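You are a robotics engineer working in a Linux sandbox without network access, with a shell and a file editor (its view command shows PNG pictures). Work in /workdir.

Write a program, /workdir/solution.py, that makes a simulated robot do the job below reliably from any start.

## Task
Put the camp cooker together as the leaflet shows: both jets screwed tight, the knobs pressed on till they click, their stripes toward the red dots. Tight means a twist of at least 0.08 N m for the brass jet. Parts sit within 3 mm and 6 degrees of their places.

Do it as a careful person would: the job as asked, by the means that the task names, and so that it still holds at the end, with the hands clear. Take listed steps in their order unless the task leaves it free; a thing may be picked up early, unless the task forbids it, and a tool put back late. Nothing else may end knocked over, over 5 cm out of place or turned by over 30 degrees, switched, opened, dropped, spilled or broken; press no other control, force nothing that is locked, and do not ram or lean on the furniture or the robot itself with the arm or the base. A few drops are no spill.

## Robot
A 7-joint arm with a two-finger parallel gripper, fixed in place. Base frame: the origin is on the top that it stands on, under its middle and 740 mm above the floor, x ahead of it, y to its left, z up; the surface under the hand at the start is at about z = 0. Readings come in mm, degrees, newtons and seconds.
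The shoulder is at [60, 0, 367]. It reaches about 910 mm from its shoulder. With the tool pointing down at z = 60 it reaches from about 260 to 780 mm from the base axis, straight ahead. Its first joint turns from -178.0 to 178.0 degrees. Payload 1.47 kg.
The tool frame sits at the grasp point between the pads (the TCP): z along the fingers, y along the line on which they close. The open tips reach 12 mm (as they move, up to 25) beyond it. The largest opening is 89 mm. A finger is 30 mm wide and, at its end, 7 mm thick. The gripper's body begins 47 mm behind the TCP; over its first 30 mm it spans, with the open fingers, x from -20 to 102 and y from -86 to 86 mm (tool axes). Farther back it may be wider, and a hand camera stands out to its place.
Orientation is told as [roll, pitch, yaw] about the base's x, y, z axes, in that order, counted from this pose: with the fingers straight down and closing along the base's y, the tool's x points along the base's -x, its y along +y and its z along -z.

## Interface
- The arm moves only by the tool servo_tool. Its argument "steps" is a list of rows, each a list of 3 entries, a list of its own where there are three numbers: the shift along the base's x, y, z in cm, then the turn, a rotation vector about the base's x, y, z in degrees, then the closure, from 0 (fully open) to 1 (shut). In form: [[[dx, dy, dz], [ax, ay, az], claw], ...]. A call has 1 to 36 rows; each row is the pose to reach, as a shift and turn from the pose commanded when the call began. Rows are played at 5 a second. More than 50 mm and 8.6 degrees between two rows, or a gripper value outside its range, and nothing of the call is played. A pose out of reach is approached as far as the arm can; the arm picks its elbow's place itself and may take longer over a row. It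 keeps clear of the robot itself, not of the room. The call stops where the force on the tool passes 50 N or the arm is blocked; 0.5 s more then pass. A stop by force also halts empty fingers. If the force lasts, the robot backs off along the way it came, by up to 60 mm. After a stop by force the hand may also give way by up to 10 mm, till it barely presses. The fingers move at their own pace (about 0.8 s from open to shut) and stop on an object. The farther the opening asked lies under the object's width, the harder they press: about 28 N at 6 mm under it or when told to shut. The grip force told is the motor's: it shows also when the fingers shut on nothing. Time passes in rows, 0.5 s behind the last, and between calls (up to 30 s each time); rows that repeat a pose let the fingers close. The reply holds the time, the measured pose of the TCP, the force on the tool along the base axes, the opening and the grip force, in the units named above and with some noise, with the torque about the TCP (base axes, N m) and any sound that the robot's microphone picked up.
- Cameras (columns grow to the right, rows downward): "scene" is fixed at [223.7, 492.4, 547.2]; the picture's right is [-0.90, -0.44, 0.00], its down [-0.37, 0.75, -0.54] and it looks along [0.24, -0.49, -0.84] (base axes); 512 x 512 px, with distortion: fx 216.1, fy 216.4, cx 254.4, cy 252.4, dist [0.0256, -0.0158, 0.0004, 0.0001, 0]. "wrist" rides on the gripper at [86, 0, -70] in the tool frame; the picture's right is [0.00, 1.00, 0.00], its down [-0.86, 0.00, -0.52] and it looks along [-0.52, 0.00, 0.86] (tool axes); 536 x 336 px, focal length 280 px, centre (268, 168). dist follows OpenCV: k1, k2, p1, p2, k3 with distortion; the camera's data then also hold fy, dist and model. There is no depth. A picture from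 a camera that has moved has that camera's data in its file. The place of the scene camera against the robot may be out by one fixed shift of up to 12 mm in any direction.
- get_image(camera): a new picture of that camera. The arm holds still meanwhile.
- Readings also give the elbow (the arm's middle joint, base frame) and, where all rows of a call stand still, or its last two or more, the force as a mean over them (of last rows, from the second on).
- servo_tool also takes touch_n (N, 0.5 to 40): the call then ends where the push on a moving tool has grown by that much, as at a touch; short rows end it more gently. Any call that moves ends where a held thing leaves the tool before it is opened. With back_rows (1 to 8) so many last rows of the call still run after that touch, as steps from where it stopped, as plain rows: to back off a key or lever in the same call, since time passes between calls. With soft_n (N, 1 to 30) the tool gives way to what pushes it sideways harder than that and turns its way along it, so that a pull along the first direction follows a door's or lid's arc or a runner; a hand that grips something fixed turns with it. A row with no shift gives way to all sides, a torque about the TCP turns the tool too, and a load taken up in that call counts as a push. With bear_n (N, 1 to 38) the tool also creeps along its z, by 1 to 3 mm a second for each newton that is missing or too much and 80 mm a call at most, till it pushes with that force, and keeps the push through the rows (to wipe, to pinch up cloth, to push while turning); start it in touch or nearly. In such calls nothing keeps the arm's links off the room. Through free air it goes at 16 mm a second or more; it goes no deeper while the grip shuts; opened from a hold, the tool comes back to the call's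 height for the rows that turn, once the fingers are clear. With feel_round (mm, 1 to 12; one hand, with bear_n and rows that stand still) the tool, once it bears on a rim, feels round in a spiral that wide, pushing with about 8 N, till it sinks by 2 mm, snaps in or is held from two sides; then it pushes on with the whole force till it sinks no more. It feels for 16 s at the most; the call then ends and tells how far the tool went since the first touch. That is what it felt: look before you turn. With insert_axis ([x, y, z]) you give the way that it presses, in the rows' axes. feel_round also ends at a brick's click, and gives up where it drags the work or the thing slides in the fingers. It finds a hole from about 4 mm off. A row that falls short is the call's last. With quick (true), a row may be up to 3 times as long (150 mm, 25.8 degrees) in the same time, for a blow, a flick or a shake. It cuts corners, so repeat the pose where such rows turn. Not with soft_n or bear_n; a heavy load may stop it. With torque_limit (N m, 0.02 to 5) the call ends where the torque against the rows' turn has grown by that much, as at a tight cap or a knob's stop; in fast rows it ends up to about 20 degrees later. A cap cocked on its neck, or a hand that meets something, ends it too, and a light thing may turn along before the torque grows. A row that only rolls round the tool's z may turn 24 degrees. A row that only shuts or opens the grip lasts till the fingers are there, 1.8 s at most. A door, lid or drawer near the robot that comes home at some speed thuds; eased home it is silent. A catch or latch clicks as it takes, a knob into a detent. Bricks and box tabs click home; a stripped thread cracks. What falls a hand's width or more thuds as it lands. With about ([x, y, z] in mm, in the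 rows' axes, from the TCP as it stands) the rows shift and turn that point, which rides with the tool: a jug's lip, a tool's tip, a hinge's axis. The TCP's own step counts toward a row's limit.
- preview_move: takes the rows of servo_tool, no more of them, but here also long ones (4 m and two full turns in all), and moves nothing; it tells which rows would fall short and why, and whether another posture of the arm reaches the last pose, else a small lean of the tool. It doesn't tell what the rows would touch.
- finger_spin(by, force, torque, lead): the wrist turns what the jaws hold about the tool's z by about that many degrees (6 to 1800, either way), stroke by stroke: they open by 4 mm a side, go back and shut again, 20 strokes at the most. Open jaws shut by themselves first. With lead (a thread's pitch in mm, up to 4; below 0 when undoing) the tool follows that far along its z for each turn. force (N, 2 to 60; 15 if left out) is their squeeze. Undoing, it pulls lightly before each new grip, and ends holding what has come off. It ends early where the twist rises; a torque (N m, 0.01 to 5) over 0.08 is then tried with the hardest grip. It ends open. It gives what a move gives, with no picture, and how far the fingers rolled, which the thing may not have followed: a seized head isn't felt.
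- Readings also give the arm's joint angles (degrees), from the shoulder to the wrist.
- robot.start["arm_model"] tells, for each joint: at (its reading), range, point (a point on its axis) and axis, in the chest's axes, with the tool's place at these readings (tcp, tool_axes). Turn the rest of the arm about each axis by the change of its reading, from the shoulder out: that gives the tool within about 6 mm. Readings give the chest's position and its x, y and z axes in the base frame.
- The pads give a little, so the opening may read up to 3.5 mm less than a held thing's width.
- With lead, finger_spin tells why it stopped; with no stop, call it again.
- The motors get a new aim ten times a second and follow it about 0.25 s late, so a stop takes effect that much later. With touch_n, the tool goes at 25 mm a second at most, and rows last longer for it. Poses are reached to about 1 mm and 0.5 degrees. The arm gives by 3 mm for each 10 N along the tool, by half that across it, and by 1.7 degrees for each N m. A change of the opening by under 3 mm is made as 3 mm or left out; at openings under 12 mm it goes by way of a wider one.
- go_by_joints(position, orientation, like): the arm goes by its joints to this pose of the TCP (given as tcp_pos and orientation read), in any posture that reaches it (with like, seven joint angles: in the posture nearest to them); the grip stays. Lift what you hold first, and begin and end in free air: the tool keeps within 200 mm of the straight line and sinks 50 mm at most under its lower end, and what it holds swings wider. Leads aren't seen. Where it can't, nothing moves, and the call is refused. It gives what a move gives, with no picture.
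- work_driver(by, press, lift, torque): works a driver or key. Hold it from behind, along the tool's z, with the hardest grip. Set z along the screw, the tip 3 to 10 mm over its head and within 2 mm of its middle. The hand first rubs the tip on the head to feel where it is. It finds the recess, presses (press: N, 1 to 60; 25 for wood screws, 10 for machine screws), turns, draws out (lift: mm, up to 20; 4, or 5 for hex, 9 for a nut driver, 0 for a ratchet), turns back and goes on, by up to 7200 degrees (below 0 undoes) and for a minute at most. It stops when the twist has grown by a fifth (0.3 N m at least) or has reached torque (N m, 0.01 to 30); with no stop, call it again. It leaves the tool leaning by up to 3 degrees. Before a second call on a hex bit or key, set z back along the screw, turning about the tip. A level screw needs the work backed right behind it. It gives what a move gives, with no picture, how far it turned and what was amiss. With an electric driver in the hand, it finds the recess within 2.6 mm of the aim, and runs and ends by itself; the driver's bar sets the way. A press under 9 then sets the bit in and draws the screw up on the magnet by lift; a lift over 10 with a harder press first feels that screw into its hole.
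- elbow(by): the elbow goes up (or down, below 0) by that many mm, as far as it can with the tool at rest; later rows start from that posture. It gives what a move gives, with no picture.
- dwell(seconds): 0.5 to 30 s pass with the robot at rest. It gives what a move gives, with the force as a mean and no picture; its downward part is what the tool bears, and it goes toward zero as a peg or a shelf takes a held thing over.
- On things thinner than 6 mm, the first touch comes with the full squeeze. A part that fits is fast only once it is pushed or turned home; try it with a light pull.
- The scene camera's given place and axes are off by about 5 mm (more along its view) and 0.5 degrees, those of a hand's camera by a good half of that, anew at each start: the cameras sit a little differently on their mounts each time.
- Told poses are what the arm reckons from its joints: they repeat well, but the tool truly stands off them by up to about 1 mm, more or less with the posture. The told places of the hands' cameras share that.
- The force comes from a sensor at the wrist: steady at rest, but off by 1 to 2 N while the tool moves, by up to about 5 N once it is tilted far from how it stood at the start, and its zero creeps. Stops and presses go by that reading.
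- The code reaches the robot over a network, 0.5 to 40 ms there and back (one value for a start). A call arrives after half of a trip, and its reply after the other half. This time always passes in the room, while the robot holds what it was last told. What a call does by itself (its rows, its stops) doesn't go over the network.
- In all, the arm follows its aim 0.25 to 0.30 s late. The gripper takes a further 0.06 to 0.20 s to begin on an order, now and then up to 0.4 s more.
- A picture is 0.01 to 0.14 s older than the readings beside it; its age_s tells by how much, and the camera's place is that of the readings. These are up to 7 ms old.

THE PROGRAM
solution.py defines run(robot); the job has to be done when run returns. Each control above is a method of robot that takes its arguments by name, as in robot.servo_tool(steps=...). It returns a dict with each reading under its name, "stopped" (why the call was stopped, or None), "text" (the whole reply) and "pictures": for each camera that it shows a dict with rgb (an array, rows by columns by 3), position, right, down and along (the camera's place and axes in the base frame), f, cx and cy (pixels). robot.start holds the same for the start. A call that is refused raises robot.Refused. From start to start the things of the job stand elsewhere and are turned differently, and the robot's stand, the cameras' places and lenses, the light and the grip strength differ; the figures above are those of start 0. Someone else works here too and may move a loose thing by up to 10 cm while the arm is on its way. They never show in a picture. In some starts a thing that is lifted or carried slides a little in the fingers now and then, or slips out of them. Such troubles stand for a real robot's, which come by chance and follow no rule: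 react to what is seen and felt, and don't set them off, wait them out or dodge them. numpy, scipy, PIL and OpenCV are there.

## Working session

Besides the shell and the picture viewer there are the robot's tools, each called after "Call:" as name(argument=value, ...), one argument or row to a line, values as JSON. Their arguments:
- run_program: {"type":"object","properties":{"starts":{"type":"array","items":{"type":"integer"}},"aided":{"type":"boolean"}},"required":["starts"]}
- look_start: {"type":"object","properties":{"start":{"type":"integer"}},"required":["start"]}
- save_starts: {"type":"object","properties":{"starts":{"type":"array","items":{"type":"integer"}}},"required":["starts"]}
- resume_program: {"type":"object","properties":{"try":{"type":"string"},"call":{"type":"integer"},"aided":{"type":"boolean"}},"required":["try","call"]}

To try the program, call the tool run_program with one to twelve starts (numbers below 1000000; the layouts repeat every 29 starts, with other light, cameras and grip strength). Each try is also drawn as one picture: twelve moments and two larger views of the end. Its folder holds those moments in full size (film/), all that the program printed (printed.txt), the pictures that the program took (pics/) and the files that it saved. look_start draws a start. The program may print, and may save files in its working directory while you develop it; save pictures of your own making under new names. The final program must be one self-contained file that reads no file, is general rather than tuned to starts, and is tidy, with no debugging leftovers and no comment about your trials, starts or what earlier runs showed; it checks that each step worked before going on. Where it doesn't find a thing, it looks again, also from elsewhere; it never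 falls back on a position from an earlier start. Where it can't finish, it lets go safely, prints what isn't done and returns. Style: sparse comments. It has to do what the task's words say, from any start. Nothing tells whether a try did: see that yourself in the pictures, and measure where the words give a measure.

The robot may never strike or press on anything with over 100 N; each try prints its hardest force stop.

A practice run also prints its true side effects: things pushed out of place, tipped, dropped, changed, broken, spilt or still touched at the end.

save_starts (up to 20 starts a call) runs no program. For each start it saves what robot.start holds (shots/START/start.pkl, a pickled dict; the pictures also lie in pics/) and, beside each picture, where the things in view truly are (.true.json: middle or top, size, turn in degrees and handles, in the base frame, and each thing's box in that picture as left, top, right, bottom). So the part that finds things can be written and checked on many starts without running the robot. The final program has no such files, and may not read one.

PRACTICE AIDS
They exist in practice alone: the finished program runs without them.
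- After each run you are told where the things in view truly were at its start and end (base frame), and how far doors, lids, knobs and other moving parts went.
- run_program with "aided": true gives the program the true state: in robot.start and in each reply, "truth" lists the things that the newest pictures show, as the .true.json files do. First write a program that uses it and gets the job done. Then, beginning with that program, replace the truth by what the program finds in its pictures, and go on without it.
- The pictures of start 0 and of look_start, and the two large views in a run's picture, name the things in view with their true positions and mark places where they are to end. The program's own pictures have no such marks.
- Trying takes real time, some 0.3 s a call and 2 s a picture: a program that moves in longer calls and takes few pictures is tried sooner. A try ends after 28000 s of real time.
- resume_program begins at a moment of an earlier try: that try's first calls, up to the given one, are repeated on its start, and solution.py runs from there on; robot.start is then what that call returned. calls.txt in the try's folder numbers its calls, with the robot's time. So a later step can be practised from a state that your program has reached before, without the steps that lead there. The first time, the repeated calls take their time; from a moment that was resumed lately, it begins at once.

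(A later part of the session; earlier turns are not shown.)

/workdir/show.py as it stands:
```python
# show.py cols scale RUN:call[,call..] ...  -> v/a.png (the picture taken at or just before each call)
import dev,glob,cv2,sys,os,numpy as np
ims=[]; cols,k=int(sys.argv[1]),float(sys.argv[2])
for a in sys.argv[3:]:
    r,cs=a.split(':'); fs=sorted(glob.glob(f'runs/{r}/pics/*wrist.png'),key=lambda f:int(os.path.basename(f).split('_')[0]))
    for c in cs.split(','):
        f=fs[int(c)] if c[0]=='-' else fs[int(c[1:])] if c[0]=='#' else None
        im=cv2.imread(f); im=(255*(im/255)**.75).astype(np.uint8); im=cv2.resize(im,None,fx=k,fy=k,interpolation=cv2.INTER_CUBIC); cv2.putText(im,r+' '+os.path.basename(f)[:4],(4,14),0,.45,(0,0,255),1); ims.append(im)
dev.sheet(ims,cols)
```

Call:
resume_program(
  try="042_start1",
  call=442,
  aided=true,
)

```text
start 1: the program ran to its end; ended at 1352 s after 217 calls; force stops 5, the hardest at 86 N; side effects: none; picture: runs/043_start1/film.png
truly, at the start (base frame, mm): cooker case middle [351.0, 59.0, 39.0], turned -107.0 degrees; drip dish middle [312.0, 544.0, 7.0], turned 102.0 degrees; large burner ring middle [315.0, -477.0, 17.0], turned -54.0 degrees; large burner cap middle [165.0, -400.0, 8.0], turned -10.0 degrees; pan support middle [62.0, 320.0, 31.0], turned -16.0 degrees; drip dish middle [435.0, -272.0, 7.0], turned -112.0 degrees; small burner ring middle [247.0, -222.0, 17.0], turned 168.0 degrees; small burner cap middle [254.0, -380.0, 8.0], turned 148.0 degrees; pan support middle [450.0, -444.0, 31.0], turned 154.0 degrees; wind shield middle [244.0, 368.0, 49.0], turned -94.0 degrees; wind shield middle [286.0, 365.0, 49.0], turned -94.0 degrees; wind shield middle [328.0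, 362.0, 49.0], turned -94.0 degrees; wind shield middle [370.0, 359.0, 49.0], turned -94.0 degrees; gas knob middle [23.0, -282.0, 13.0], turned -66.0 degrees; gas knob middle [540.0, -293.0, 13.0], turned 34.0 degrees; cooker leaflet middle [641.0, 11.0, 133.0], turned -89.0 degrees
truly, at the end (base frame, mm): cooker case middle [350.0, 59.0, 39.0], turned -107.0 degrees; drip dish middle [387.0, 139.0, 62.0], turned 36.0 degrees; large burner ring middle [387.0, 139.0, 74.0], turned 36.0 degrees; large burner cap middle [387.0, 139.0, 93.0], turned 93.0 degrees; pan support middle [387.0, 139.0, 86.0], turned -107.0 degrees; drip dish middle [340.0, -14.0, 62.0], turned -79.0 degrees; small burner ring middle [340.0, -15.0, 74.0], turned -149.0 degrees; small burner cap middle [340.0, -14.0, 93.0], turned -159.0 degrees; pan support middle [341.0, -14.0, 86.0], turned 163.0 degrees; wind shield middle [284.0, -121.0, 30.0], turned -17.0 degrees; wind shield middle [286.0, 366.0, 49.0], turned -95.0 degrees; wind shield middle [330.0, 362.0, 49.0], turned -94.0 degrees; wind shield middle [370.0, 359.0, 49.0], turned -94.0 degrees; gas knob middle [222.0, -278.0, 11.0], turned 116.0 degrees; gas knob middle [251.0, 13.0, 70.0], turned -107.0 degrees; cooker leaflet middle [641.0, 11.0, 133.0], turned -89.0 degrees
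[443 #0 898s] STOP FORCE  1, the hardest at 63 N servo_tool  [265.4, 205.9, 143.6] [18.0, -10.6, 28.1, 162.6, 
[459 #2 924s] TROUBLE drill drop wind shield 0.55 at [346.6 277.  102.8]
[487 #10 984s] SEEK wind shield 2.07 [194.  245.1   2.1] tilt 88 [(array([194., 246.,   2.]), 89)]
[487 #10 984s] EDGES 1 101
[525 #14 1064s] LEANS [184.7 -39.1  -0.8] 17 [(array([ 284., -121.,   30.]), 46)] [267.5 -88.8  40. ]
[533 #14 1083s] STOP FORCE  2, the hardest at 86 N servo_tool stopped in row 8: the force on the tool passed i
[534 #14 1084s] STOP FORCE  3, the hardest at 86 N servo_tool stopped in row 1: the force on the tool passed i
[535 #14 1085s] TROUBLE the wind shield was not gripped
[554 #18 1113s] SEEK wind shield 2.06 [ 283.6 -121.    30.5] tilt 46 [(array([ 284., -121.,   30.]), 46)]
[554 #18 1113s] DRAG
[577 #22 1162s] SEEK wind shield 1.71 [ 283.1 -119.1   27.4] tilt 49 [(array([ 284., -121.,   30.]), 46)]
[577 #22 1162s] DRAG
[601 #26 1214s] SEEK wind shield 1.72 [ 282.9 -121.7   29.6] tilt 43 [(array([ 284., -121.,   30.]), 46)]
[601 #26 1214s] DRAG
[625 #30 1269s] SEEK wind shield 1.98 [ 283.1 -120.6   29.5] tilt 46 [(array([ 284., -121.,   30.]), 46)]
[625 #30 1269s] DRAG
[649 #34 1324s] SEEK wind shield 1.65 [ 282.6 -121.5   29.3] tilt 43 [(array([ 284., -121.,   30.]), 46)]
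[649 #34 1324s] DRAG
END 1352.3 todo []
```

```bash
cd /workdir && awk -F'[[ ]' '$2>=487 && $2<602' runs/043_start1/log.txt | cut -c1-230 | head -30; python3 show.py 4 0.6 043_start1:#11,#12,#13,#14
```

```text
[487 #10 984s] SEEK wind shield 2.07 [194.  245.1   2.1] tilt 88 [(array([194., 246.,   2.]), 89)]
[487 #10 984s] EDGES 1 101
[493 #10 1006s]     touch [ 0.5 -0.3  4.6] [-0.4 -0.2  1.4] w 88.8
[506 #10 1034s]     touch [-1.5 -5.5 -0. ] [-1.  -1.3  0.5] w 84.8
[525 #14 1064s]     lean_on_wall [2.1 1.  1.2] [ 0.1 -0.6 -0.1] 0.64
[525 #14 1064s] LEANS [184.7 -39.1  -0.8] 17 [(array([ 284., -121.,   30.]), 46)] [267.5 -88.8  40. ]
[533 #14 1083s] STOP FORCE  2, the hardest at 86 N servo_tool stopped in row 8: the force on the tool passed its limit at 86 N (the  [263.6, -100.4, 90.5] [-12.9, -6.1, -17.0, 176.9, -8.8, 9.2, -4.5] [-0.5, 0.5, 0.7]
[533 #14 1083s] STOP servo_tool stopped in row 8: the force on the tool passed its limit at 86 N (the readings are from after the stop); the commanded pose is now the measured one [263.6, -100.4, 90.5] [-0.5, 0.5, 0.7] [-12.9, -6.
[533 #14 1083s]     touch [-0.4  0.   6.1] [-0.5  0.5  0.7] w 13.5
[534 #14 1084s] STOP FORCE  3, the hardest at 86 N servo_tool stopped in row 1: the force on the tool passed its limit at 50 N (the  [263.7, -100.8, 90.3] [-12.8, -6.0, -17.1, 176.9, -8.6, 9.0, -4.7] [-0.7, -0.1, 1.2]
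[534 #14 1084s] STOP servo_tool stopped in row 1: the force on the tool passed its limit at 50 N (the readings are from after the stop); the commanded pose is now the measured one [263.7, -100.8, 90.3] [-0.7, -0.1, 1.2] [-12.8, -6
[535 #14 1085s] TROUBLE the wind shield was not gripped
[554 #18 1113s] SEEK wind shield 2.06 [ 283.6 -121.    30.5] tilt 46 [(array([ 284., -121.,   30.]), 46)]
[554 #18 1113s] DRAG
[558 #18 1129s]     touch [ 0.3 -0.4 23.7] [-0.2 -0.5  1.3] w 0.0
[577 #22 1162s] SEEK wind shield 1.71 [ 283.1 -119.1   27.4] tilt 49 [(array([ 284., -121.,   30.]), 46)]
[577 #22 1162s] DRAG
[582 #22 1182s]     touch [ 0.2 -0.2 28.8] [-0.4 -0.6  1.2] w 0.0
[601 #26 1214s] SEEK wind shield 1.72 [ 282.9 -121.7   29.6] tilt 43 [(array([ 284., -121.,   30.]), 46)]
[601 #26 1214s] DRAG
```

View /workdir/v/a.png

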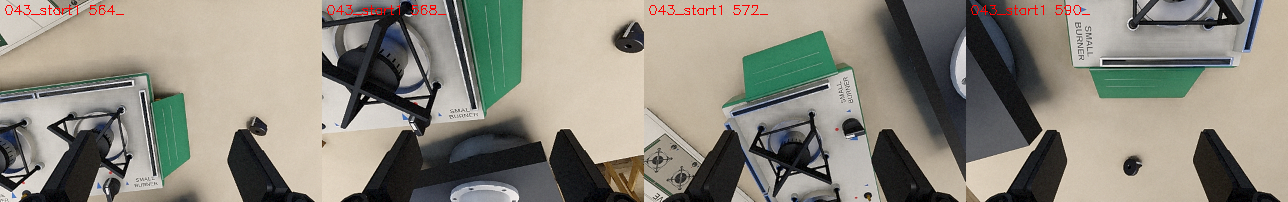

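```bash
cd /workdir && wc -l src/* && cat src/h_job.py
```

```text
  226 src/a_arm.py
  157 src/b_view.py
   95 src/c_shapes.py
   58 src/d_case.py
  112 src/e_parts.py
   93 src/f_find.py
  145 src/f_stray.py
  181 src/g_room.py
   91 src/g_stray.py
  539 src/h_job.py
 1697 total


# ---------------------------------------------------------------- the job

STEPS = ([(kind, upright(x, y, z, yaw)) for kinds, y, z, yaw in (
    ((JET, JET), BURNER_Y, 69, 0), ((DISH, DISH), BURNER_Y, DECK, 0), (RINGS, BURNER_Y, 57.3, 0), (CAPS, BURNER_Y, 84.7, 0),
    ((SUPPORT, SUPPORT), BURNER_Y, DECK, 0), ((KNOB, KNOB), SPINDLE_Y, 57.5, 90)) for kind, x in zip(kinds, SIDES)]
    + [(SHIELD, upright(x, y, DECK, yaw)) for x, y, yaw in SLOTS])
OFFSETS = np.array([(x, y, 0) for x in np.arange(-4, 4.1, 0.4) for y in np.arange(-5.2, 5.3, 0.4)])
# A load: its kind, its frame in the tool's, its width, and the pose in which it was taken.
Load = namedtuple('Load', 'kind held width source')


class Job:
    def __init__(self, robot):
        self.robot, self.arm = robot, Arm(robot)
        self.mount, self.case, self.leaflet = np.zeros(9), None, None
        self.loose, self.table, self.rack = [], [], []
        self.todo, self.done = list(STEPS), []
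        self.load, self.astray, self.lost, self.fresh = None, None, True, False

    def look(self):
        view = View(self.robot.get_image(camera='wrist')['pictures']['wrist'], self.arm.tool, self.arm.width)
        view.correct(self.mount)
        return view

    def blocks(self, without=None):
        rows = [np.array(STAND_BLOCKS, float)] + [blocks_at(RACK_BLOCKS, frame) for frame in self.rack]
        rows += [blocks_at(part.kind.blocks, part.frame) for part in self.loose if part is not without]
        if self.case:
            rows += [blocks_at(CASE_BLOCKS, self.case)] + [blocks_at(kind.blocks, self.case * seat) for kind, seat in self.done]
        if self.leaflet:
            rows.append(blocks_at(LEAFLET_BLOCKS, self.leaflet))
        return np.vstack(rows)

    def travel(self, goal):
        """A load goes slowly, low and over bare table, so that it comes to no harm if it slips."""
        arm, load, blocks = self.arm, self.load, self.blocks()
        centre, points, gait = np.zeros(3), hand_points(max(arm.width, 89 * (1 - arm.claw))), EMPTY
        if load:
            centre, points = load.held.place(BODIES[load.kind].middle), np.vstack([points, load.held.place(load.kind.points)])
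            all_found = len(self.loose) + 1 >= len(self.todo)
            gait = LADEN._replace(berth=LADEN.berth + max(load.kind.half), floor=LADEN.floor if all_found else EMPTY.floor)
        elif self.astray is not None:
            blocks = np.vstack([blocks, (*self.astray[:2], 0, 0, 0, 110, ground(self.case, self.astray) + 85)])
        arm.glide(route(arm.pose, eased(goal), centre, points, blocks, gait), gait.step)

    # ------------------------------------------------------------ looking round

    def look_round(self):
        """Pictures of the whole table from above: an outer arc and an inner one."""
        arm, views = self.arm, []
        side = 1 if polar(arm.tool.p)[1] < 0 else -1
        arm.follow(rise(arm.pose, 370))
        for radius, z, lean, bearings in ((470, 370, -28, np.linspace(-76, 76, 5)), (390, 330, -5, np.linspace(70, -70, 5))):
            for bearing in side * bearings:
                arm.hop(Pose(from_polar(radius, bearing, z), bearing, lean))
                views.append(self.look())
        return views

    def look_at(self, point):
        """Close pictures of a point from several sides."""
        bearing, views = polar(point)[1], []
        for heading, lean, height in ((100, -10, 170), (0, -20, 190), (0, 10, 130), (-100, -10, 170)):
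            R = axes(bearing + heading, lean)
            camera, sight = R @ [86, 0, -70], R @ [-0.39, 0, 0.93]
            pose = Pose(point + sight * (height + camera[2]) / sight[2] - camera, bearing + heading, lean)
            self.travel(raised(pose, max(clear_height(pose, hand_points(89), self.blocks(), EMPTY) - pose.p[2], 0)))
            views.append(self.look())
        return views

    def look_at_case(self, case):
        """The pictures also tell how the camera sits on its mount."""
        views = self.look_at(case.p + DECK * UP)
        found = [(view, frame) for view in views for frame, merit in [find_case([view])] if merit > 0.25]
        if len(found) < 3:
            raise Trouble('the cooker does not show clearly')
        views, frames = zip(*found)
        self.case, self.mount = calibrate(case_shape, frames, views)
        return list(views)

    def survey(self):
        """Finds the cooker, the leaflet and the parts that are still to be fitted."""
        self.arm.jaws(89)
        views = self.look_round()
        case, merit = find_case(views)
        if merit < 0.15:
            raise Trouble('the cooker was not found')
        self.case = case
        self.leaflet = self.find_leaflet(TopView(views, (250, -500), (850, 500)))
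        if not self.done:
            views += self.look_at_case(case)
            for view in views:
                view.correct(self.mount)
        top = TopView(views, (-150, -750), (850, 750))
        self.loose = find_parts(top, [kind for kind, _ in self.todo], self.open_table(top))
        self.table += [part.frame.p for part in self.loose] + [self.case.p]
        if self.leaflet:
            self.table += list(self.leaflet.place([(-200, 60, 0), (200, 60, 0)]))
        self.rack += [part.frame for part in self.loose if part.kind is SHIELD]
        self.lost, self.fresh = False, True
        if len(self.loose) == len(self.todo):
            self.astray = None

    def find_leaflet(self, top):
        x = top.points[..., 0]
        peaks = top.peaks(LEAFLET, 1, (x > 400) & (x < 680) & self.open_table(top, leaflet=False))
        return peaks[0][1] if peaks else self.leaflet

    def open_table(self, top, leaflet=True):
        points = np.insert(top.points, 2, 0, axis=-1)
        taken = np.all(np.abs(self.case.local(points)[..., :2]) < [186, 110], axis=-1)
        taken |= (points[..., 0] < 130) & (np.abs(points[..., 1] - 42) < 167)
        if leaflet and self.leaflet:
            x, y, _ = np.moveaxis(self.leaflet.local(points), -1, 0)
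            taken |= (np.abs(x) < 212) & (y > 0)
        return ~taken

    def find_again(self, part, view):
        """Where the part is now; it may have been moved a little way."""
        kind = part.kind
        frame, share = fit(kind.shape, part.frame, [view], (5, 5, 0, 0, 0, 6 * bool(kind.symmetry)), (10, 7, 5, 3, 2, 1.5))
        if share > 0.6 and (kind is not KNOB or stripe_light(frame, [view]) > 0.4) or kind is SHIELD and self.fresh and share > 0.3:
            return frame
        if kind is SHIELD:
            raise Lost('the shields are not where they were')
        top = TopView([view], part.frame.p[:2] - 190, part.frame.p[:2] + 190)
        others = [other.frame.p for other in self.loose if other is not part]
        found = [new.frame for new in find_parts(top, [kind] * 4, self.open_table(top))
                 if all(np.linalg.norm((new.frame.p - p)[:2]) > 15 for p in others)]
        if not found:
            raise Lost(f'the {kind.name} is not where it was')
        return min(found, key=lambda frame: np.linalg.norm(frame.p - part.frame.p))

    def spot(self, views, point, reach):
        (kind, seat), known = self.todo[0], self.loose + [Part(kind, self.case * seat) for kind, seat in self.done]
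        return find_stray(kind, views, point, reach, self.case, known, self.case * seat)

    def seek(self, kind, point):
        """Looks closely round a point, and again where the part seems to lie; returns (merit, frame, views)."""
        for reach in (210, 40):
            views = self.look_at(point * [1, 1, 0] + (ground(self.case, point) + 10) * UP)
            merit, frame = self.spot(views, point, reach)
            point, before = frame.place(BODIES[kind].middle) if frame else point, point
            if np.linalg.norm((point - before)[:2]) < 45:
                break
        return merit, frame, views

    def search(self, kind):
        """Finds a part that has fallen or gone missing, however it lies; one that stands ready is noted as loose."""
        self.arm.jaws(89)
        merit, frame, views = (0, None, []) if self.astray is None else self.seek(kind, self.astray)
        if merit < 1.25:
            _, guess = self.spot(self.look_round(), np.array([300.0, 0, 0]), 700)
            if guess:
                merit, frame, views = max((merit, frame, views), self.seek(kind, guess.p), key=lambda found: found[0])
        if merit < 0.8:
            raise Trouble(f'no {kind.name} was found')
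        self.astray, rest = frame.place(BODIES[kind].middle), RACK_FLOOR * (kind is SHIELD)
        if frame.tilt < 9 and abs(frame.p[2] - rest) < 3.5:
            self.loose.append(Part(kind, measure(kind, upright(*frame.p[:2], rest, frame.yaw), views)[0]))
            self.astray = None
        return frame

    # ------------------------------------------------------------ taking a part

    def choose(self, kind, seat):
        parts = [part for part in self.loose if part.kind is kind]
        plans = [plan_seating(part, seat, self.blocks(part)) for part in parts]
        if min(plan.cost for plan in plans) > 2 * DETOUR and kind is not SHIELD:
            plans += [plan_detour(part, seat, self.blocks(part), self.table) for part in parts]
< truncated lines 216-265 >
...line(raised(shifted(pose, away * unit(polar(pose.p)[1])), 26 if kind is SHIELD else 5), 8)

    def let_go(self):
        """Opens a little and draws back upward; returns the frame at which the part was left."""
        arm, load = self.arm, self.load
        frame, self.load = arm.tool * load.held, None
        self.astray = frame.place(BODIES[load.kind].middle)
        arm.jaws(load.width + load.kind.slack)
        top = frame.place(load.kind.points)[:, 2].max()
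        arm.play(straight(arm.pose, raised(arm.pose, max(top + 6 - lowest(arm.pose, hand_points(arm.width)), 0)), 10))
        return frame

    def set_down(self, pose):
        self.travel(raised(pose, 40))
        self.arm.touch(raised(pose, -4), 3)
        return self.let_go()

    # ------------------------------------------------------------ fitting a part

    def pose_at(self, seat, heading, lean):
        """The tool's pose, near the given heading and lean, that stands the held part at the seat."""
        kind, held = self.load.kind, self.load.held
        R = axes(heading, lean) @ held.R
        lean -= np.degrees(np.arcsin(R[:, 2] @ unit(heading)))
        if kind.symmetry:
            heading -= wrap(Frame(seat.p, R).yaw - seat.yaw, kind.symmetry)
        return Pose(seat.p - axes(heading, lean) @ held.p, heading, lean)

    def holding(self):
        return self.load is not None and self.arm.width > self.load.width - 2.5

    def check_load(self, view):
        """The part may have slid down or swung aside in the fingers."""
        load, tool = self.load, self.arm.tool
        if not self.holding():
            raise Trouble(f'the {load.kind.name} slipped out of the fingers')
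        pads = upright(*tool.place([0, 0, 15]), self.arm.pose.heading)
        frame, share = fit(load.kind.shape, tool * load.held, [view], (0, 1, 4, 0, 0, 0), (8, 6, 4, 3, 2, 1.5), pads)
        _, aside, slide = (frame.p - tool.place(load.held.p)) @ pads.R
        change = pads.R @ [0, aside * (share > 0.5), slide * (slide < -1)]
        self.load = load._replace(held=shifted(load.held, change @ tool.R))

    def check_case(self, view):
        start = upright(*self.case.p[:2], 0, self.case.yaw)
        case, share = fit(case_shape, start, [view], (3, 3, 0.5, 0.05, 0.05, 0.5), (8, 5, 3, 2, 1.5))
        if share < 0.28:
            found, merit = find_case([view])
            case = found if merit > 0.15 else start
        self.case = case

    def lower(self, pose):
        """Lowers the held part into its seat; where it catches, tries the likeliest offset not yet tried."""
        arm, kind = self.arm, self.load.kind
        R = turn('z', pose.heading)
        likely = np.exp(-0.5 * ((OFFSETS / [1.5, 2.5 if kind is SHIELD else 1.2, 1]) ** 2).sum(1))
        height = kind.entry + 7
        for _ in range(16):
            aim = shifted(pose, R @ OFFSETS[likely.argmax()])
            arm.line(raised(aim, height))
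            if not arm.touch(raised(aim, -6), 1.0, 3.0):
                raise Trouble(f'the {kind.name} meets nothing at its seat')
            reached = (arm.tool.p - pose.p) @ R
            if reached[2] < min(kind.entry / 2, 5):
                return
            likely *= 1 - 0.9 * np.exp(-0.5 * (((OFFSETS - reached) / [0.8, 1.5 if kind is SHIELD else 0.8, np.inf]) ** 2).sum(1))
            height = max(reached[2], kind.entry) + 3
            arm.follow([raised(arm.pose, height - reached[2])])
        raise Trouble(f'the {kind.name} does not go into its seat')

    def thread(self, pose):
        """Feels the held part onto its stud or spindle."""
        arm, kind = self.arm, self.load.kind
        for offset in ((0, 0), (3, 0), (-3, 0), (0, 3), (0, -3)):
            arm.line(shifted(pose, turn('z', pose.heading) @ [*offset, kind.entry + 4]), 8)
            found = arm.feel()
            if not self.holding():
                raise Trouble(f'the {kind.name} slipped out of the fingers')
            height = arm.tool.p[2] - pose.p[2]
            if found and -4 < height < 5.5 or arm.touch(raised(arm.pose, kind.entry + 4 - height), 1.5, 8):
                return
        raise Trouble(f'the {kind.name} does not go onto its seat')

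    def screw(self, place):
        """Grips the jet by its top, so that the fingertips stay off the burner as it goes down."""
        arm, self.load, self.astray = self.arm, None, place.p
        for tips in (9, 7.5, 6.5, 6.5, 6.5):
            arm.jaws(25)
            arm.line(Pose(np.array([*arm.pose.p[:2], place.p[2] + tips + finger_reach(16)]), arm.pose.heading, 0.0))
            reply = arm.read(self.robot.finger_spin(by=720, lead=1.0, torque=0.12))
            arm.aim, arm.claw = arm.tool, 1 - arm.width / 89
            if 'twist' in (reply['stopped'] or ''):
                self.note_done()
                arm.jaws(34)
                return arm.follow(rise(arm.pose, arm.pose.p[2] + 40))
        raise Trouble('the jet does not get tight')

    def press(self):
        """Presses the knob on; if no click was heard, a light pull tells whether it is fast."""
        arm, pose = self.arm, self.arm.pose
        for depth in range(1, 20):
            if 'snap' in arm.heard or arm.force[2] > 41 or arm.play([raised(pose, -depth)]):
                break
        arm.line(pose, 4)
        if 'snap' not in arm.heard and not arm.touch(raised(pose, 8), 1, 6):
            raise Trouble('the knob does not click')

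    def note_done(self):
        self.done.append(self.todo.pop(0))
        self.astray = None

    def seat(self, plan, seat):
        arm, kind = self.arm, plan.part.kind
        heading = plan.seat.yaw + plan.leave + plan.hold.heading
        self.travel(raised(self.pose_at(self.case * seat, heading, plan.lean), kind.entry + 20))
        view = self.look()
        self.check_load(view)
        self.check_case(view)
        arm.heard, place = '', self.case * seat
        (self.thread if kind in (JET, KNOB) else self.lower)(self.pose_at(place, heading, plan.lean))
        if kind is JET:
            return self.screw(place)
        if kind is KNOB:
            self.press()
        self.let_go()
        self.note_done()
        if kind is SHIELD:
            self.travel(side_look(place))
        else:
            arm.follow(rise(arm.pose, arm.pose.p[2] + 35))
        if kind is not KNOB and not self.looks_seated(kind, place, self.look()):
            self.todo.insert(0, self.done.pop())
            self.astray = place.p
            raise Trouble(f'the {kind.name} does not seem to sit in its place')

    @staticmethod
    def looks_seated(kind, place, view):
        frame, share = fit(kind.shape, place, [view], (3, 3, 0, 0, 0, 4 * bool(kind.symmetry)), (8, 5, 3, 2, 1.5))
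        off, (least, most) = place.inverse() * frame, (0.25, 5) if kind is SHIELD else (0.4, 2.7)
        return share > least and np.linalg.norm(off.p) < most and abs(off.yaw) < 5

    # ------------------------------------------------------------ setting a fallen part right

    def load_points(self):
        return np.vstack([hand_points(self.arm.width), self.load.held.place(BODIES[self.load.kind].corners)])

    def leave_on_table(self, lean, turned):
        pose = plan_rest(self.arm.tool.p, lean, turned, self.load_points(), self.blocks(), self.table)
        if pose is None:
            raise Trouble('there is no free spot on the table')
        self.travel(raised(pose, 45)._replace(lean=max(lean, -10)))
        arm, over = self.arm, self.arm.pose
        if lean < -30:
            arm.hop(over)
        arm.line(raised(pose, 20))
        arm.touch(raised(pose, -4))
        self.let_go()
        arm.line(raised(over, 30))

    def stand_up(self, part):
        arm, regrip = self.arm, plan_regrip(part, self.blocks())
        if regrip.pose is None:
            raise Trouble(f'there is no room to grip the fallen {part.kind.name}')
        arm.claw = 1 - (regrip.width + 14) / 89
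        self.travel(raised(regrip.pose, BODIES[part.kind].size / 2 + 15))
        if arm.touch(regrip.pose, 2) and arm.tool.p[2] > regrip.pose.p[2] + 2.5:
            raise Trouble(f'something is in the way of the fallen {part.kind.name}')
        self.shut(*part, regrip.width, 5)
        if arm.touch(raised(arm.pose, 12), 3, 10):
            self.let_go()
            raise Trouble(f'the fallen {part.kind.name} is caught')
        self.leave_on_table(regrip.lean, regrip.twist)

    def drag(self, frame):
        """Draws a shield away from what it lies against."""
        arm, spot = self.arm, frame.place((82 if frame.tilt < 50 else 42.5) * UP)
        way = plan_drag(frame, self.blocks())
        pose = Pose(spot + (finger_reach(0) + 3) * UP, polar(spot)[1], 0.0)
        arm.claw = 1.0
        self.travel(raised(pose, 30))
        arm.touch(raised(arm.pose, -42), 2, 3)
        arm.wipe(shifted(arm.pose, way))
        arm.line(raised(arm.pose, 70))
        self.astray = spot + way

    def take_by_edges(self, frame, pose, side):
        """The fingers open only just wide enough, so one first sweeps the bead along while the other rides over the plate."""
        arm, to_bead = self.arm, side * unit(pose.heading + 90)
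        low = shifted(pose, 2.8 * UP + 4 * to_bead)._replace(roll=-2.0 * side)
        self.travel(raised(low, 15))
        arm.touch(low, 1.5, 3)
        arm.line(shifted(low, -7 * to_bead), 2)
        arm.line(shifted(pose, 4 * UP - 0.5 * to_bead), 2)
        arm.touch(raised(arm.pose, -8), 1, 3)
        arm.line(raised(arm.pose, 0.8))
        self.shut(SHIELD, frame, 85)
        arm.line(raised(arm.pose, 12), 3)

    def lean_on_wall(self):
        """Leans the shield that is held by its edges against the cooker, and returns its frame there."""
        arm, pose, out = self.arm, wall_pose(self.case), self.case.R[:, 0]
        self.travel(shifted(pose, 25 * UP + 20 * out))
        arm.line(shifted(pose, 8 * out), 5)
        arm.touch(shifted(pose, -8 * out), 1, 2.5)
        self.load, self.astray = None, self.case.place([WALL + 15, WALL_Y, 0])
        arm.jaws(89)
        arm.line(shifted(arm.pose, -25 * arm.tool.R[:, 2]), 4)
        arm.line(Pose(arm.pose.p + 110 * UP, pose.heading, 0.0))
        guess = Frame(self.astray, self.case.R @ turn('ZX', [90, -16]))
        views = self.look_at(guess.place(40 * UP))
        frame, share = fit(BODIES[SHIELD].shape, guess, views, (5, 6, 0.5, 6, 0.5, 3), (10, 8, 5, 3, 2, 1.5))
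        if share < 0.3:
            raise Trouble('the shield does not lean against the cooker')
        return frame

    def take_leaning(self, frame, seat):
        """Pushes the shield upright by its bead, stands it clear of the wall and takes a deep grip; returns the plan."""
        arm, out = self.arm, self.case.R[:, 0]
        bead, foot = (upright(*frame.place(z * UP)[:2], 0, frame.yaw) for z in (82, 0))
        plan = plan_seating(Part(SHIELD, shifted(foot, 25 * out)), seat, self.blocks())
        if plan.hold is None:
            raise Trouble('there is no room to grip the leaning shield')

        def pose(place, tips):
            return grasp_pose(plan.hold._replace(tips=tips), place, plan.take, plan.lean)

        arm.claw = 1 - 22 / 89
        self.travel(pose(bead, 100))
        arm.touch(pose(bead, 75), 1.5, 3)
        arm.line(pose(shifted(foot, 7 * out), 75.5), 3)
        arm.line(pose(foot, 75.5), 3)
        arm.jaws(14)
        arm.touch(pose(foot, 60), 2, 3)
        self.shut(SHIELD, foot, 6)
        arm.line(pose(foot, 63), 3)
        arm.line(pose(plan.part.frame, 63), 5)
        arm.touch(pose(plan.part.frame, 57), 1, 2)
        self.load = None
        arm.jaws(15)
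        self.grip(plan)
        return plan

    def rescue_shield(self, frame, seat):
        """Does the next thing that a fallen shield needs: dragging it clear, turning it round, or raising and seating it."""
        cost, pose, side = plan_edge_grip(frame, self.blocks())
        if abs(frame.tilt - 89) > 6 or cost == np.inf:
            return self.drag(frame)
        self.take_by_edges(frame, pose, side)
        if side < 0:
            return self.leave_on_table(0.0, 100 * np.sign(twist(pose) or 1))
        self.seat(self.take_leaning(self.lean_on_wall(), self.case * seat), seat)

    def rescue(self, kind, seat):
        frame, place = self.search(kind), self.case * seat
        off = place.inverse() * frame
        if self.astray is None:
            return
        in_place = np.linalg.norm(off.p[:2]) < 3.5 and off.tilt < 8 and abs(wrap(off.yaw, kind.symmetry or 1)) < 6
        if in_place and kind is JET and off.p[2] < 5.5:
            self.arm.claw = 1 - 25 / 89
            self.travel(Pose(place.p + 50 * UP, polar(place.p)[1], 0.0))
            self.screw(place)
        elif in_place and kind not in (JET, KNOB) and off.p[2] < 3:
            self.note_done()
        elif kind is SHIELD:
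            self.rescue_shield(frame, seat)
        else:
            self.stand_up(Part(kind, frame))

    # ------------------------------------------------------------ the order of work

    def advance(self):
        """Does the next thing that the next part needs."""
        kind, seat = self.todo[0]
        if self.lost:
            return self.survey()
        if self.astray is not None or all(part.kind is not kind for part in self.loose):
            return self.rescue(kind, seat)
        place = self.case * seat
        plan = self.approach(kind, place)
        self.take(plan)
        if plan.seat is place:
            return self.seat(plan, seat)
        frame = self.set_down(self.pose_at(plan.seat, plan.seat.yaw + plan.leave + plan.hold.heading, plan.lean))
        self.loose, self.astray = self.loose + [Part(kind, upright(*frame.p[:2], 0, frame.yaw))], None

    def free_hand(self):
        """After a trouble: puts back what is held, or notes where it fell, and rises."""
        arm = self.arm
        arm.untangle()
        if self.holding():
            arm.play(rise(arm.pose, arm.pose.p[2] + 10))
            self.set_down(self.load.source)
        elif self.load:
            self.astray, self.load = arm.tool.place(self.load.held.p), None
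        elif arm.claw == 1:
            arm.jaws(arm.width + 12)
        arm.play(rise(arm.pose, arm.pose.p[2] + 50 * (arm.pose.p[2] < 200)))


def run(robot):
    job, trouble, attempts = Job(robot), None, 0
    while job.todo and attempts < 14:
        left = len(job.todo)
        try:
            if trouble:
                job.free_hand()
            trouble = None
            job.advance()
        except (Trouble, robot.Refused) as error:
            trouble = error
            job.lost |= isinstance(error, Lost)
        attempts = 0 if len(job.todo) < left else attempts + 1
    try:
        job.free_hand()
        job.arm.follow(rise(job.arm.pose, 300))
    except (Trouble, robot.Refused):
        job.arm.jaws(89)
    if job.todo:
        print('Not done:', ', '.join(kind.name for kind, _ in job.todo), f'({trouble})' if trouble else '')
```

```bash
cd /workdir && cat src/a_arm.py src/g_stray.py
```

```text
"""Assemble the camp cooker with the hand's camera and the wrist's force sensor.

Lengths are in mm and angles in degrees. A tool pose is a point, a heading (the side
that the hand's camera stands out to), a lean about the closing line, toward the camera,
and a roll to the side.
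"""
from collections import namedtuple

import cv2
import numpy as np
from scipy.ndimage import gaussian_filter1d
from scipy.optimize import least_squares
from scipy.sparse import diags
from scipy.sparse.csgraph import dijkstra
from scipy.spatial.transform import Rotation

UP = np.array([0.0, 0.0, 1.0])
SHOULDER = np.array([60.0, 0.0, 367.0])
POST = np.array([-110.0, 160.0, 0.0])
Pose = namedtuple('Pose', 'p heading lean roll', defaults=[0.0])


class Trouble(Exception):
    """A step did not work."""


class Lost(Trouble):
    """Things are not where they were seen."""


class Frame(namedtuple('Frame', 'p R')):
    """A place and its axes."""

    def place(self, points):
        return np.asarray(points, float) @ self.R.T + self.p

    def local(self, points):
        return (np.asarray(points, float) - self.p) @ self.R

    def __mul__(self, other):
        return Frame(self.place(other.p), self.R @ other.R)

    def inverse(self):
        return Frame(-self.p @ self.R, self.R.T)

    @property
    def yaw(self):
        return np.degrees(np.arctan2(self.R[1, 0], self.R[0, 0]))

    @property
    def tilt(self):
        return np.degrees(np.arccos(min(self.R[2, 2], 1.0)))


def upright(x, y, z=0.0, yaw=0.0):
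    return Frame(np.array([x, y, z], float), turn('z', yaw))


def wrap(angle, period=360.0):
    return (angle + period / 2) % period - period / 2


def turn(axis, angle):
    return Rotation.from_euler(axis, angle, degrees=True).as_matrix()


def unit(angle):
    return np.array([np.cos(np.radians(angle)), np.sin(np.radians(angle)), 0.0])


def axes(heading, lean, roll=0.0):
    return turn('ZYX', [heading, lean, roll]) @ np.diag([1.0, -1.0, -1.0])


def polar(p):
    x, y = p[0] - SHOULDER[0], p[1]
    return np.hypot(x, y), np.degrees(np.arctan2(y, x))


def from_polar(radius, bearing, z):
    return SHOULDER * [1, 1, 0] + radius * unit(bearing) + z * UP


def twist(pose):
    """The roll of the last joint that a pose needs, roughly."""
    return wrap(pose.heading - polar(pose.p)[1])


def raised(pose, dz):
    return shifted(pose, dz * UP)


def shifted(pose, way):
    return pose._replace(p=pose.p + way)


def wrist_point(pose):
    """Where the sixth joint stands when the elbow is upright."""
    z = tool_at(pose).R[:, 2]
    top = pose.p - 247 * z
    out = unit(polar(top)[1])
    out = out - z * (out @ z)
    return top - 76 * out / np.linalg.norm(out)


def strain(pose):
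    """By how much a pose is too near or too far, bends the wrist back, or brings the elbow too close to the stand's post."""
    wrist, z = wrist_point(pose), tool_at(pose).R[:, 2]
    (radius, bearing), span = polar(wrist), np.linalg.norm(wrist - SHOULDER)
    rise = np.arctan2(wrist[2] - SHOULDER[2], radius) + np.arccos(np.clip((span ** 2 - 34700) / (595 * span), -1, 1))
    elbow = from_polar(298 * np.cos(rise), bearing, SHOULDER[2] + 298 * np.sin(rise))
    tool_pitch, forearm_pitch = (np.degrees(np.arctan2(way @ unit(bearing), -way[2])) for way in (z, wrist - elbow))
    return max(0.0, 146 - radius, span - 625, (125 - np.linalg.norm((elbow - POST)[:2])) / 2, 5 * (tool_pitch - forearm_pitch - 66))


def eased(pose):
    """The pose, shifted outward or inward till the arm takes it without strain."""
    step = unit(polar(pose.p)[1]) * (3 if polar(wrist_point(pose))[0] < 380 else -3)
    for _ in range(100):
        if strain(pose) == 0:
            break
        pose = shifted(pose, step)
    return pose


def tool_at(pose):
    return Frame(pose.p, axes(*pose[1:]))


def pose_of(tool):
    return Pose(tool.p.copy(), *Rotation.from_matrix(tool.R @ np.diag([1, -1, -1])).as_euler('ZYX', degrees=True))


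def straight(a, b, step):
    swing = wrap(np.subtract(b[1:], a[1:]))
    n = int(max(np.linalg.norm(b.p - a.p) / step, np.abs(swing).sum() / 8)) + 1
    return [Pose(a.p + (b.p - a.p) * t, *(a[1:] + swing * t)) for t in np.arange(1, n + 1) / n]


class Arm:
    """Plays absolute poses, keeping track of the pose that is commanded."""

    def __init__(self, robot):
        self.robot = robot
        self.claw, self.heard = 0.0, ''
        self.read(robot.start)
        self.aim = self.tool

    def read(self, reply):
        self.tool = Frame(np.array(reply['tcp_pos'], float), turn('xyz', reply['orientation']) @ np.diag([-1.0, 1.0, -1.0]))
        self.width, self.joints = reply['width'], np.array(reply['joint angles'], float)
        self.force = np.array(reply['wrist_force'], float)
        self.heard += str(reply.get('heard', ''))
        return reply

    @property
    def pose(self):
        return pose_of(self.aim)

    def play(self, poses, **options):
        """Returns why the arm stopped, or None."""
        tools = [tool_at(pose) for pose in poses]
        for first in range(0, len(tools), 36):
            rows = [[((tool.p - self.aim.p) / 10).tolist(), Rotation.from_matrix(tool.R @ self.aim.R.T).as_rotvec(degrees=True).tolist(),
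                     self.claw] for tool in tools[first:first + 36]]
            reply = self.read(self.robot.servo_tool(steps=rows, **options))
            self.aim = tools[first + len(rows) - 1]
            if reply['stopped'] or 'out of reach' in reply['text']:
                self.aim = self.tool
                return reply['stopped'] or 'out of reach'
        return None

    def follow(self, poses):
        stopped = self.play(poses)
        if stopped:
            raise Trouble(stopped)

    def line(self, goal, step=20.0):
        self.follow(straight(self.pose, goal, step) + [goal])

    def touch(self, goal, step=2.0, force=4.0):
        """Moves toward the goal, and tells whether something was in the way."""
        return self.play(straight(self.pose, goal, step), touch_n=force) is not None

    def wipe(self, goal):
        """Moves to the goal while bearing down lightly."""
        self.play(straight(self.pose, goal, 3), bear_n=6)
        self.aim = self.tool

    def feel(self):
        """Bears down lightly and feels round for a hole; tells whether it found one."""
        rows = [[[0, 0, 0], [0, 0, 0], self.claw]] * 2
        reply = self.read(self.robot.servo_tool(steps=rows, bear_n=9, feel_round=4, insert_axis=[0, 0, -1]))
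        self.aim = self.tool
        return 'sank' in (reply['stopped'] or '')

    def hop(self, pose, like=None):
        """Goes by the joints, so that the elbow ends upright."""
        orientation = Rotation.from_matrix(tool_at(pose).R @ np.diag([-1, 1, -1])).as_euler('xyz', degrees=True)
        like = like or [polar(pose.p)[1], -20, 0, 140, 0, 50, -twist(pose)]
        reply = self.read(self.robot.go_by_joints(position=pose.p.tolist(), orientation=orientation.tolist(), like=like))
        self.aim = self.tool if reply['stopped'] else tool_at(pose)
        if reply['stopped']:
            raise Trouble(reply['stopped'])
        self.follow([pose])

    def glide(self, way, step):
        """Follows a way round the robot; the elbow sags sideways in a swing, and is set upright again."""
        rows = [row for a, b in zip([self.pose] + way, way) for row in straight(a, b, step)]
        while rows:
            swung = [abs(polar(row.p)[1] - polar(self.aim.p)[1]) > 35 for row in rows]
            count = swung.index(True) + 1 if any(swung) else len(rows)
            self.follow(rows[:count])
            rows, (first, second, third, *rest) = rows[count:], self.joints.tolist()
            if abs(third) > 14:
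                self.hop(self.pose, [first + third, second, 0, *rest])

    def untangle(self):
        """Brings the arm back to its usual posture if it has left it."""
        if abs(self.joints[2]) > 35 or abs(self.joints[4]) > 85 or self.pose.lean < -35:
            self.play(rise(self.pose, 200))
            self.hop(eased(Pose(self.tool.p * [1, 1, 0] + 240 * UP, polar(self.tool.p)[1], 0.0)))

    def jaws(self, opening):
        self.claw = float(np.clip(1 - opening / 89.0, 0, 1))
        self.play([self.pose])


# ---------------------------------------------------------------- setting a fallen part right

# A regrip: the pose that takes a part, its width there, and the lean and twist at which to leave it.
Regrip = namedtuple('Regrip', 'cost pose width lean twist')
WALL, WALL_Y = 172.0, -40.0


def awkwardness(pose, opening, blocks):
    """Infinite where the arm can't take the pose or the hand has no room."""
    if strain(pose) > 20 or abs(twist(pose)) > 150:
        return np.inf
    wrist = wrist_point(pose) + grid(50, 50, [-55])
    room = min(gap(blocks, tool_at(pose).place(hand_points(opening))), gap(blocks, wrist))
    return strain(pose) + (twist(pose) / 90) ** 2 + max(0, 10 - room) ** 2 / 5 if room > 0.5 else np.inf


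def lowest(pose, points):
    return tool_at(pose).place(points)[:, 2].min()


def plan_regrip(part, blocks):
    """Takes the part across its waist, so that a change of lean stands it up; failing that, by its ends, to move it clear."""
    (kind, frame), best = part, Regrip(np.inf, None, 0, 0, 0)
    body, hold, axis = BODIES[kind], (kind.spare_holds + kind.holds)[0], frame.R[:, 2]
    corners, floor = frame.place(body.corners), max(body.lowest(frame), 0) + 1.5
    for heading in frame.yaw + np.arange(0, 360, 90 if kind is SUPPORT else 5):
        across, ahead = axes(heading, 0)[:, 1], unit(heading)
        askew, tilt = np.degrees(np.arcsin(abs(axis @ across))), np.degrees(np.arctan2(axis @ ahead, axis[2]))
        by_ends = abs(axis @ ahead) < 0.1 and askew > 45 and body.size < 60
        if askew > 15 and not by_ends:
            continue
        waist = frame.place(body.middle if by_ends else (hold.tips + 6.5) * UP) + hold.y * across
        width = np.ptp(corners @ across) if by_ends else hold.width
        tips = [(x, 0, finger_reach(width)) for x in (-15, 15)]
        turned = wrap(heading - np.degrees(np.arctan2(axis[1], axis[0]))) if 20 < frame.tilt < 160 else 180 * (tilt < 0)
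        for lean in range(-30, 36, 5):
            leave = lean if by_ends else np.clip(lean - tilt, -62 if kind in CAPS else -50, 35)
            left = abs(tilt - lean + leave)
            for x in range(-10, 11, 5):
                pose = Pose(waist - axes(heading, lean) @ [x, 0, finger_reach(width) - 6.5], heading, lean)
                lift = max(floor - lowest(pose, tips), 0)
                pose = raised(pose, lift)
                held, leaving = tool_at(pose).local(corners), pose._replace(lean=leave)
                fall = max(lowest(leaving, held) - lowest(leaving, tips), 0)
                cost = (40 if by_ends else (askew / 4) ** 2 + left / 4 + 8 * (left > 40)) + lift ** 2 + fall / 2 + (x / 8) ** 2
                cost += (lean / 30) ** 2 + (leave / 40) ** 2 + 6 * (leave > 25)
                if lift < 3.5 and cost < best.cost:
                    cost += awkwardness(pose, width + 14, blocks)
                    if cost < best.cost:
                        best = Regrip(cost, pose, width, leave, np.clip(turned, -110, 110) * (left > 20 or by_ends))
    return best


def plan_rest(start, lean, turned, points, blocks, table):
    """A pose, at the lean and about the twist, in which the points of hand and load meet the table on a free spot."""
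    best = np.inf, None
    for cost, spot in free_spots(table, blocks):
        for change in (0, 20, -20, 40, -40) if lean >= -30 else [-turned]:
            pose = Pose(spot, polar(spot)[1] + turned + change, lean)
            pose = raised(pose, -lowest(pose, points))
            total = cost / 2 + np.linalg.norm(spot - start) / 40 + abs(change) / 10
            if total < best[0] and gap(blocks, tool_at(pose).place(points)) > 12:
                best = min(best, (total + awkwardness(pose, 60, blocks), pose), key=lambda b: b[0])
    return best[1]


def plan_edge_grip(frame, blocks):
    """The pose that spans a flat shield from edge to edge, as (cost, pose, side); side is 1 where the bead is on its left."""
    options = []
    for side in (1, -1):
        heading = np.degrees(np.arctan2(frame.R[1, 2], frame.R[0, 2])) - 90 * side
        for along in (0, 20, -20, 40, -40):
            p = frame.place([along, 0, 42.5])
            pose = Pose(np.array([*p[:2], (p[2] - 2) * (p[2] > 6) + finger_reach(89)]), heading, 0.0)
            options.append((awkwardness(raised(pose, 2), 97, blocks) + abs(along) / 5 + 25 * (side < 0), pose, side))
    return min(options, key=lambda option: option[0])


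def wall_pose(case):
    """The pose that leans a shield, held by its edges, against the cooker's right wall."""
    pose = Pose(case.place([WALL + 26, WALL_Y, 15]), case.yaw + 90, 0.0, 62.0)
    return pose._replace(p=tool_at(pose).place([0, -42.5, -12.5]))


def plan_drag(frame, blocks):
    """The level shift that brings a fallen shield farthest from other things."""
    shadow = frame.place([(x, 0, z) for x in range(-70, 71, 20) for z in (0, 42, 85)]) * [1, 1, 0]
    return max((60 * unit(a) for a in range(0, 360, 15)),
               key=lambda way: gap(blocks, shadow + way) + gap(blocks, shadow + way / 3) - abs(polar(shadow.mean(0) + way)[0] - 400) / 15)
```

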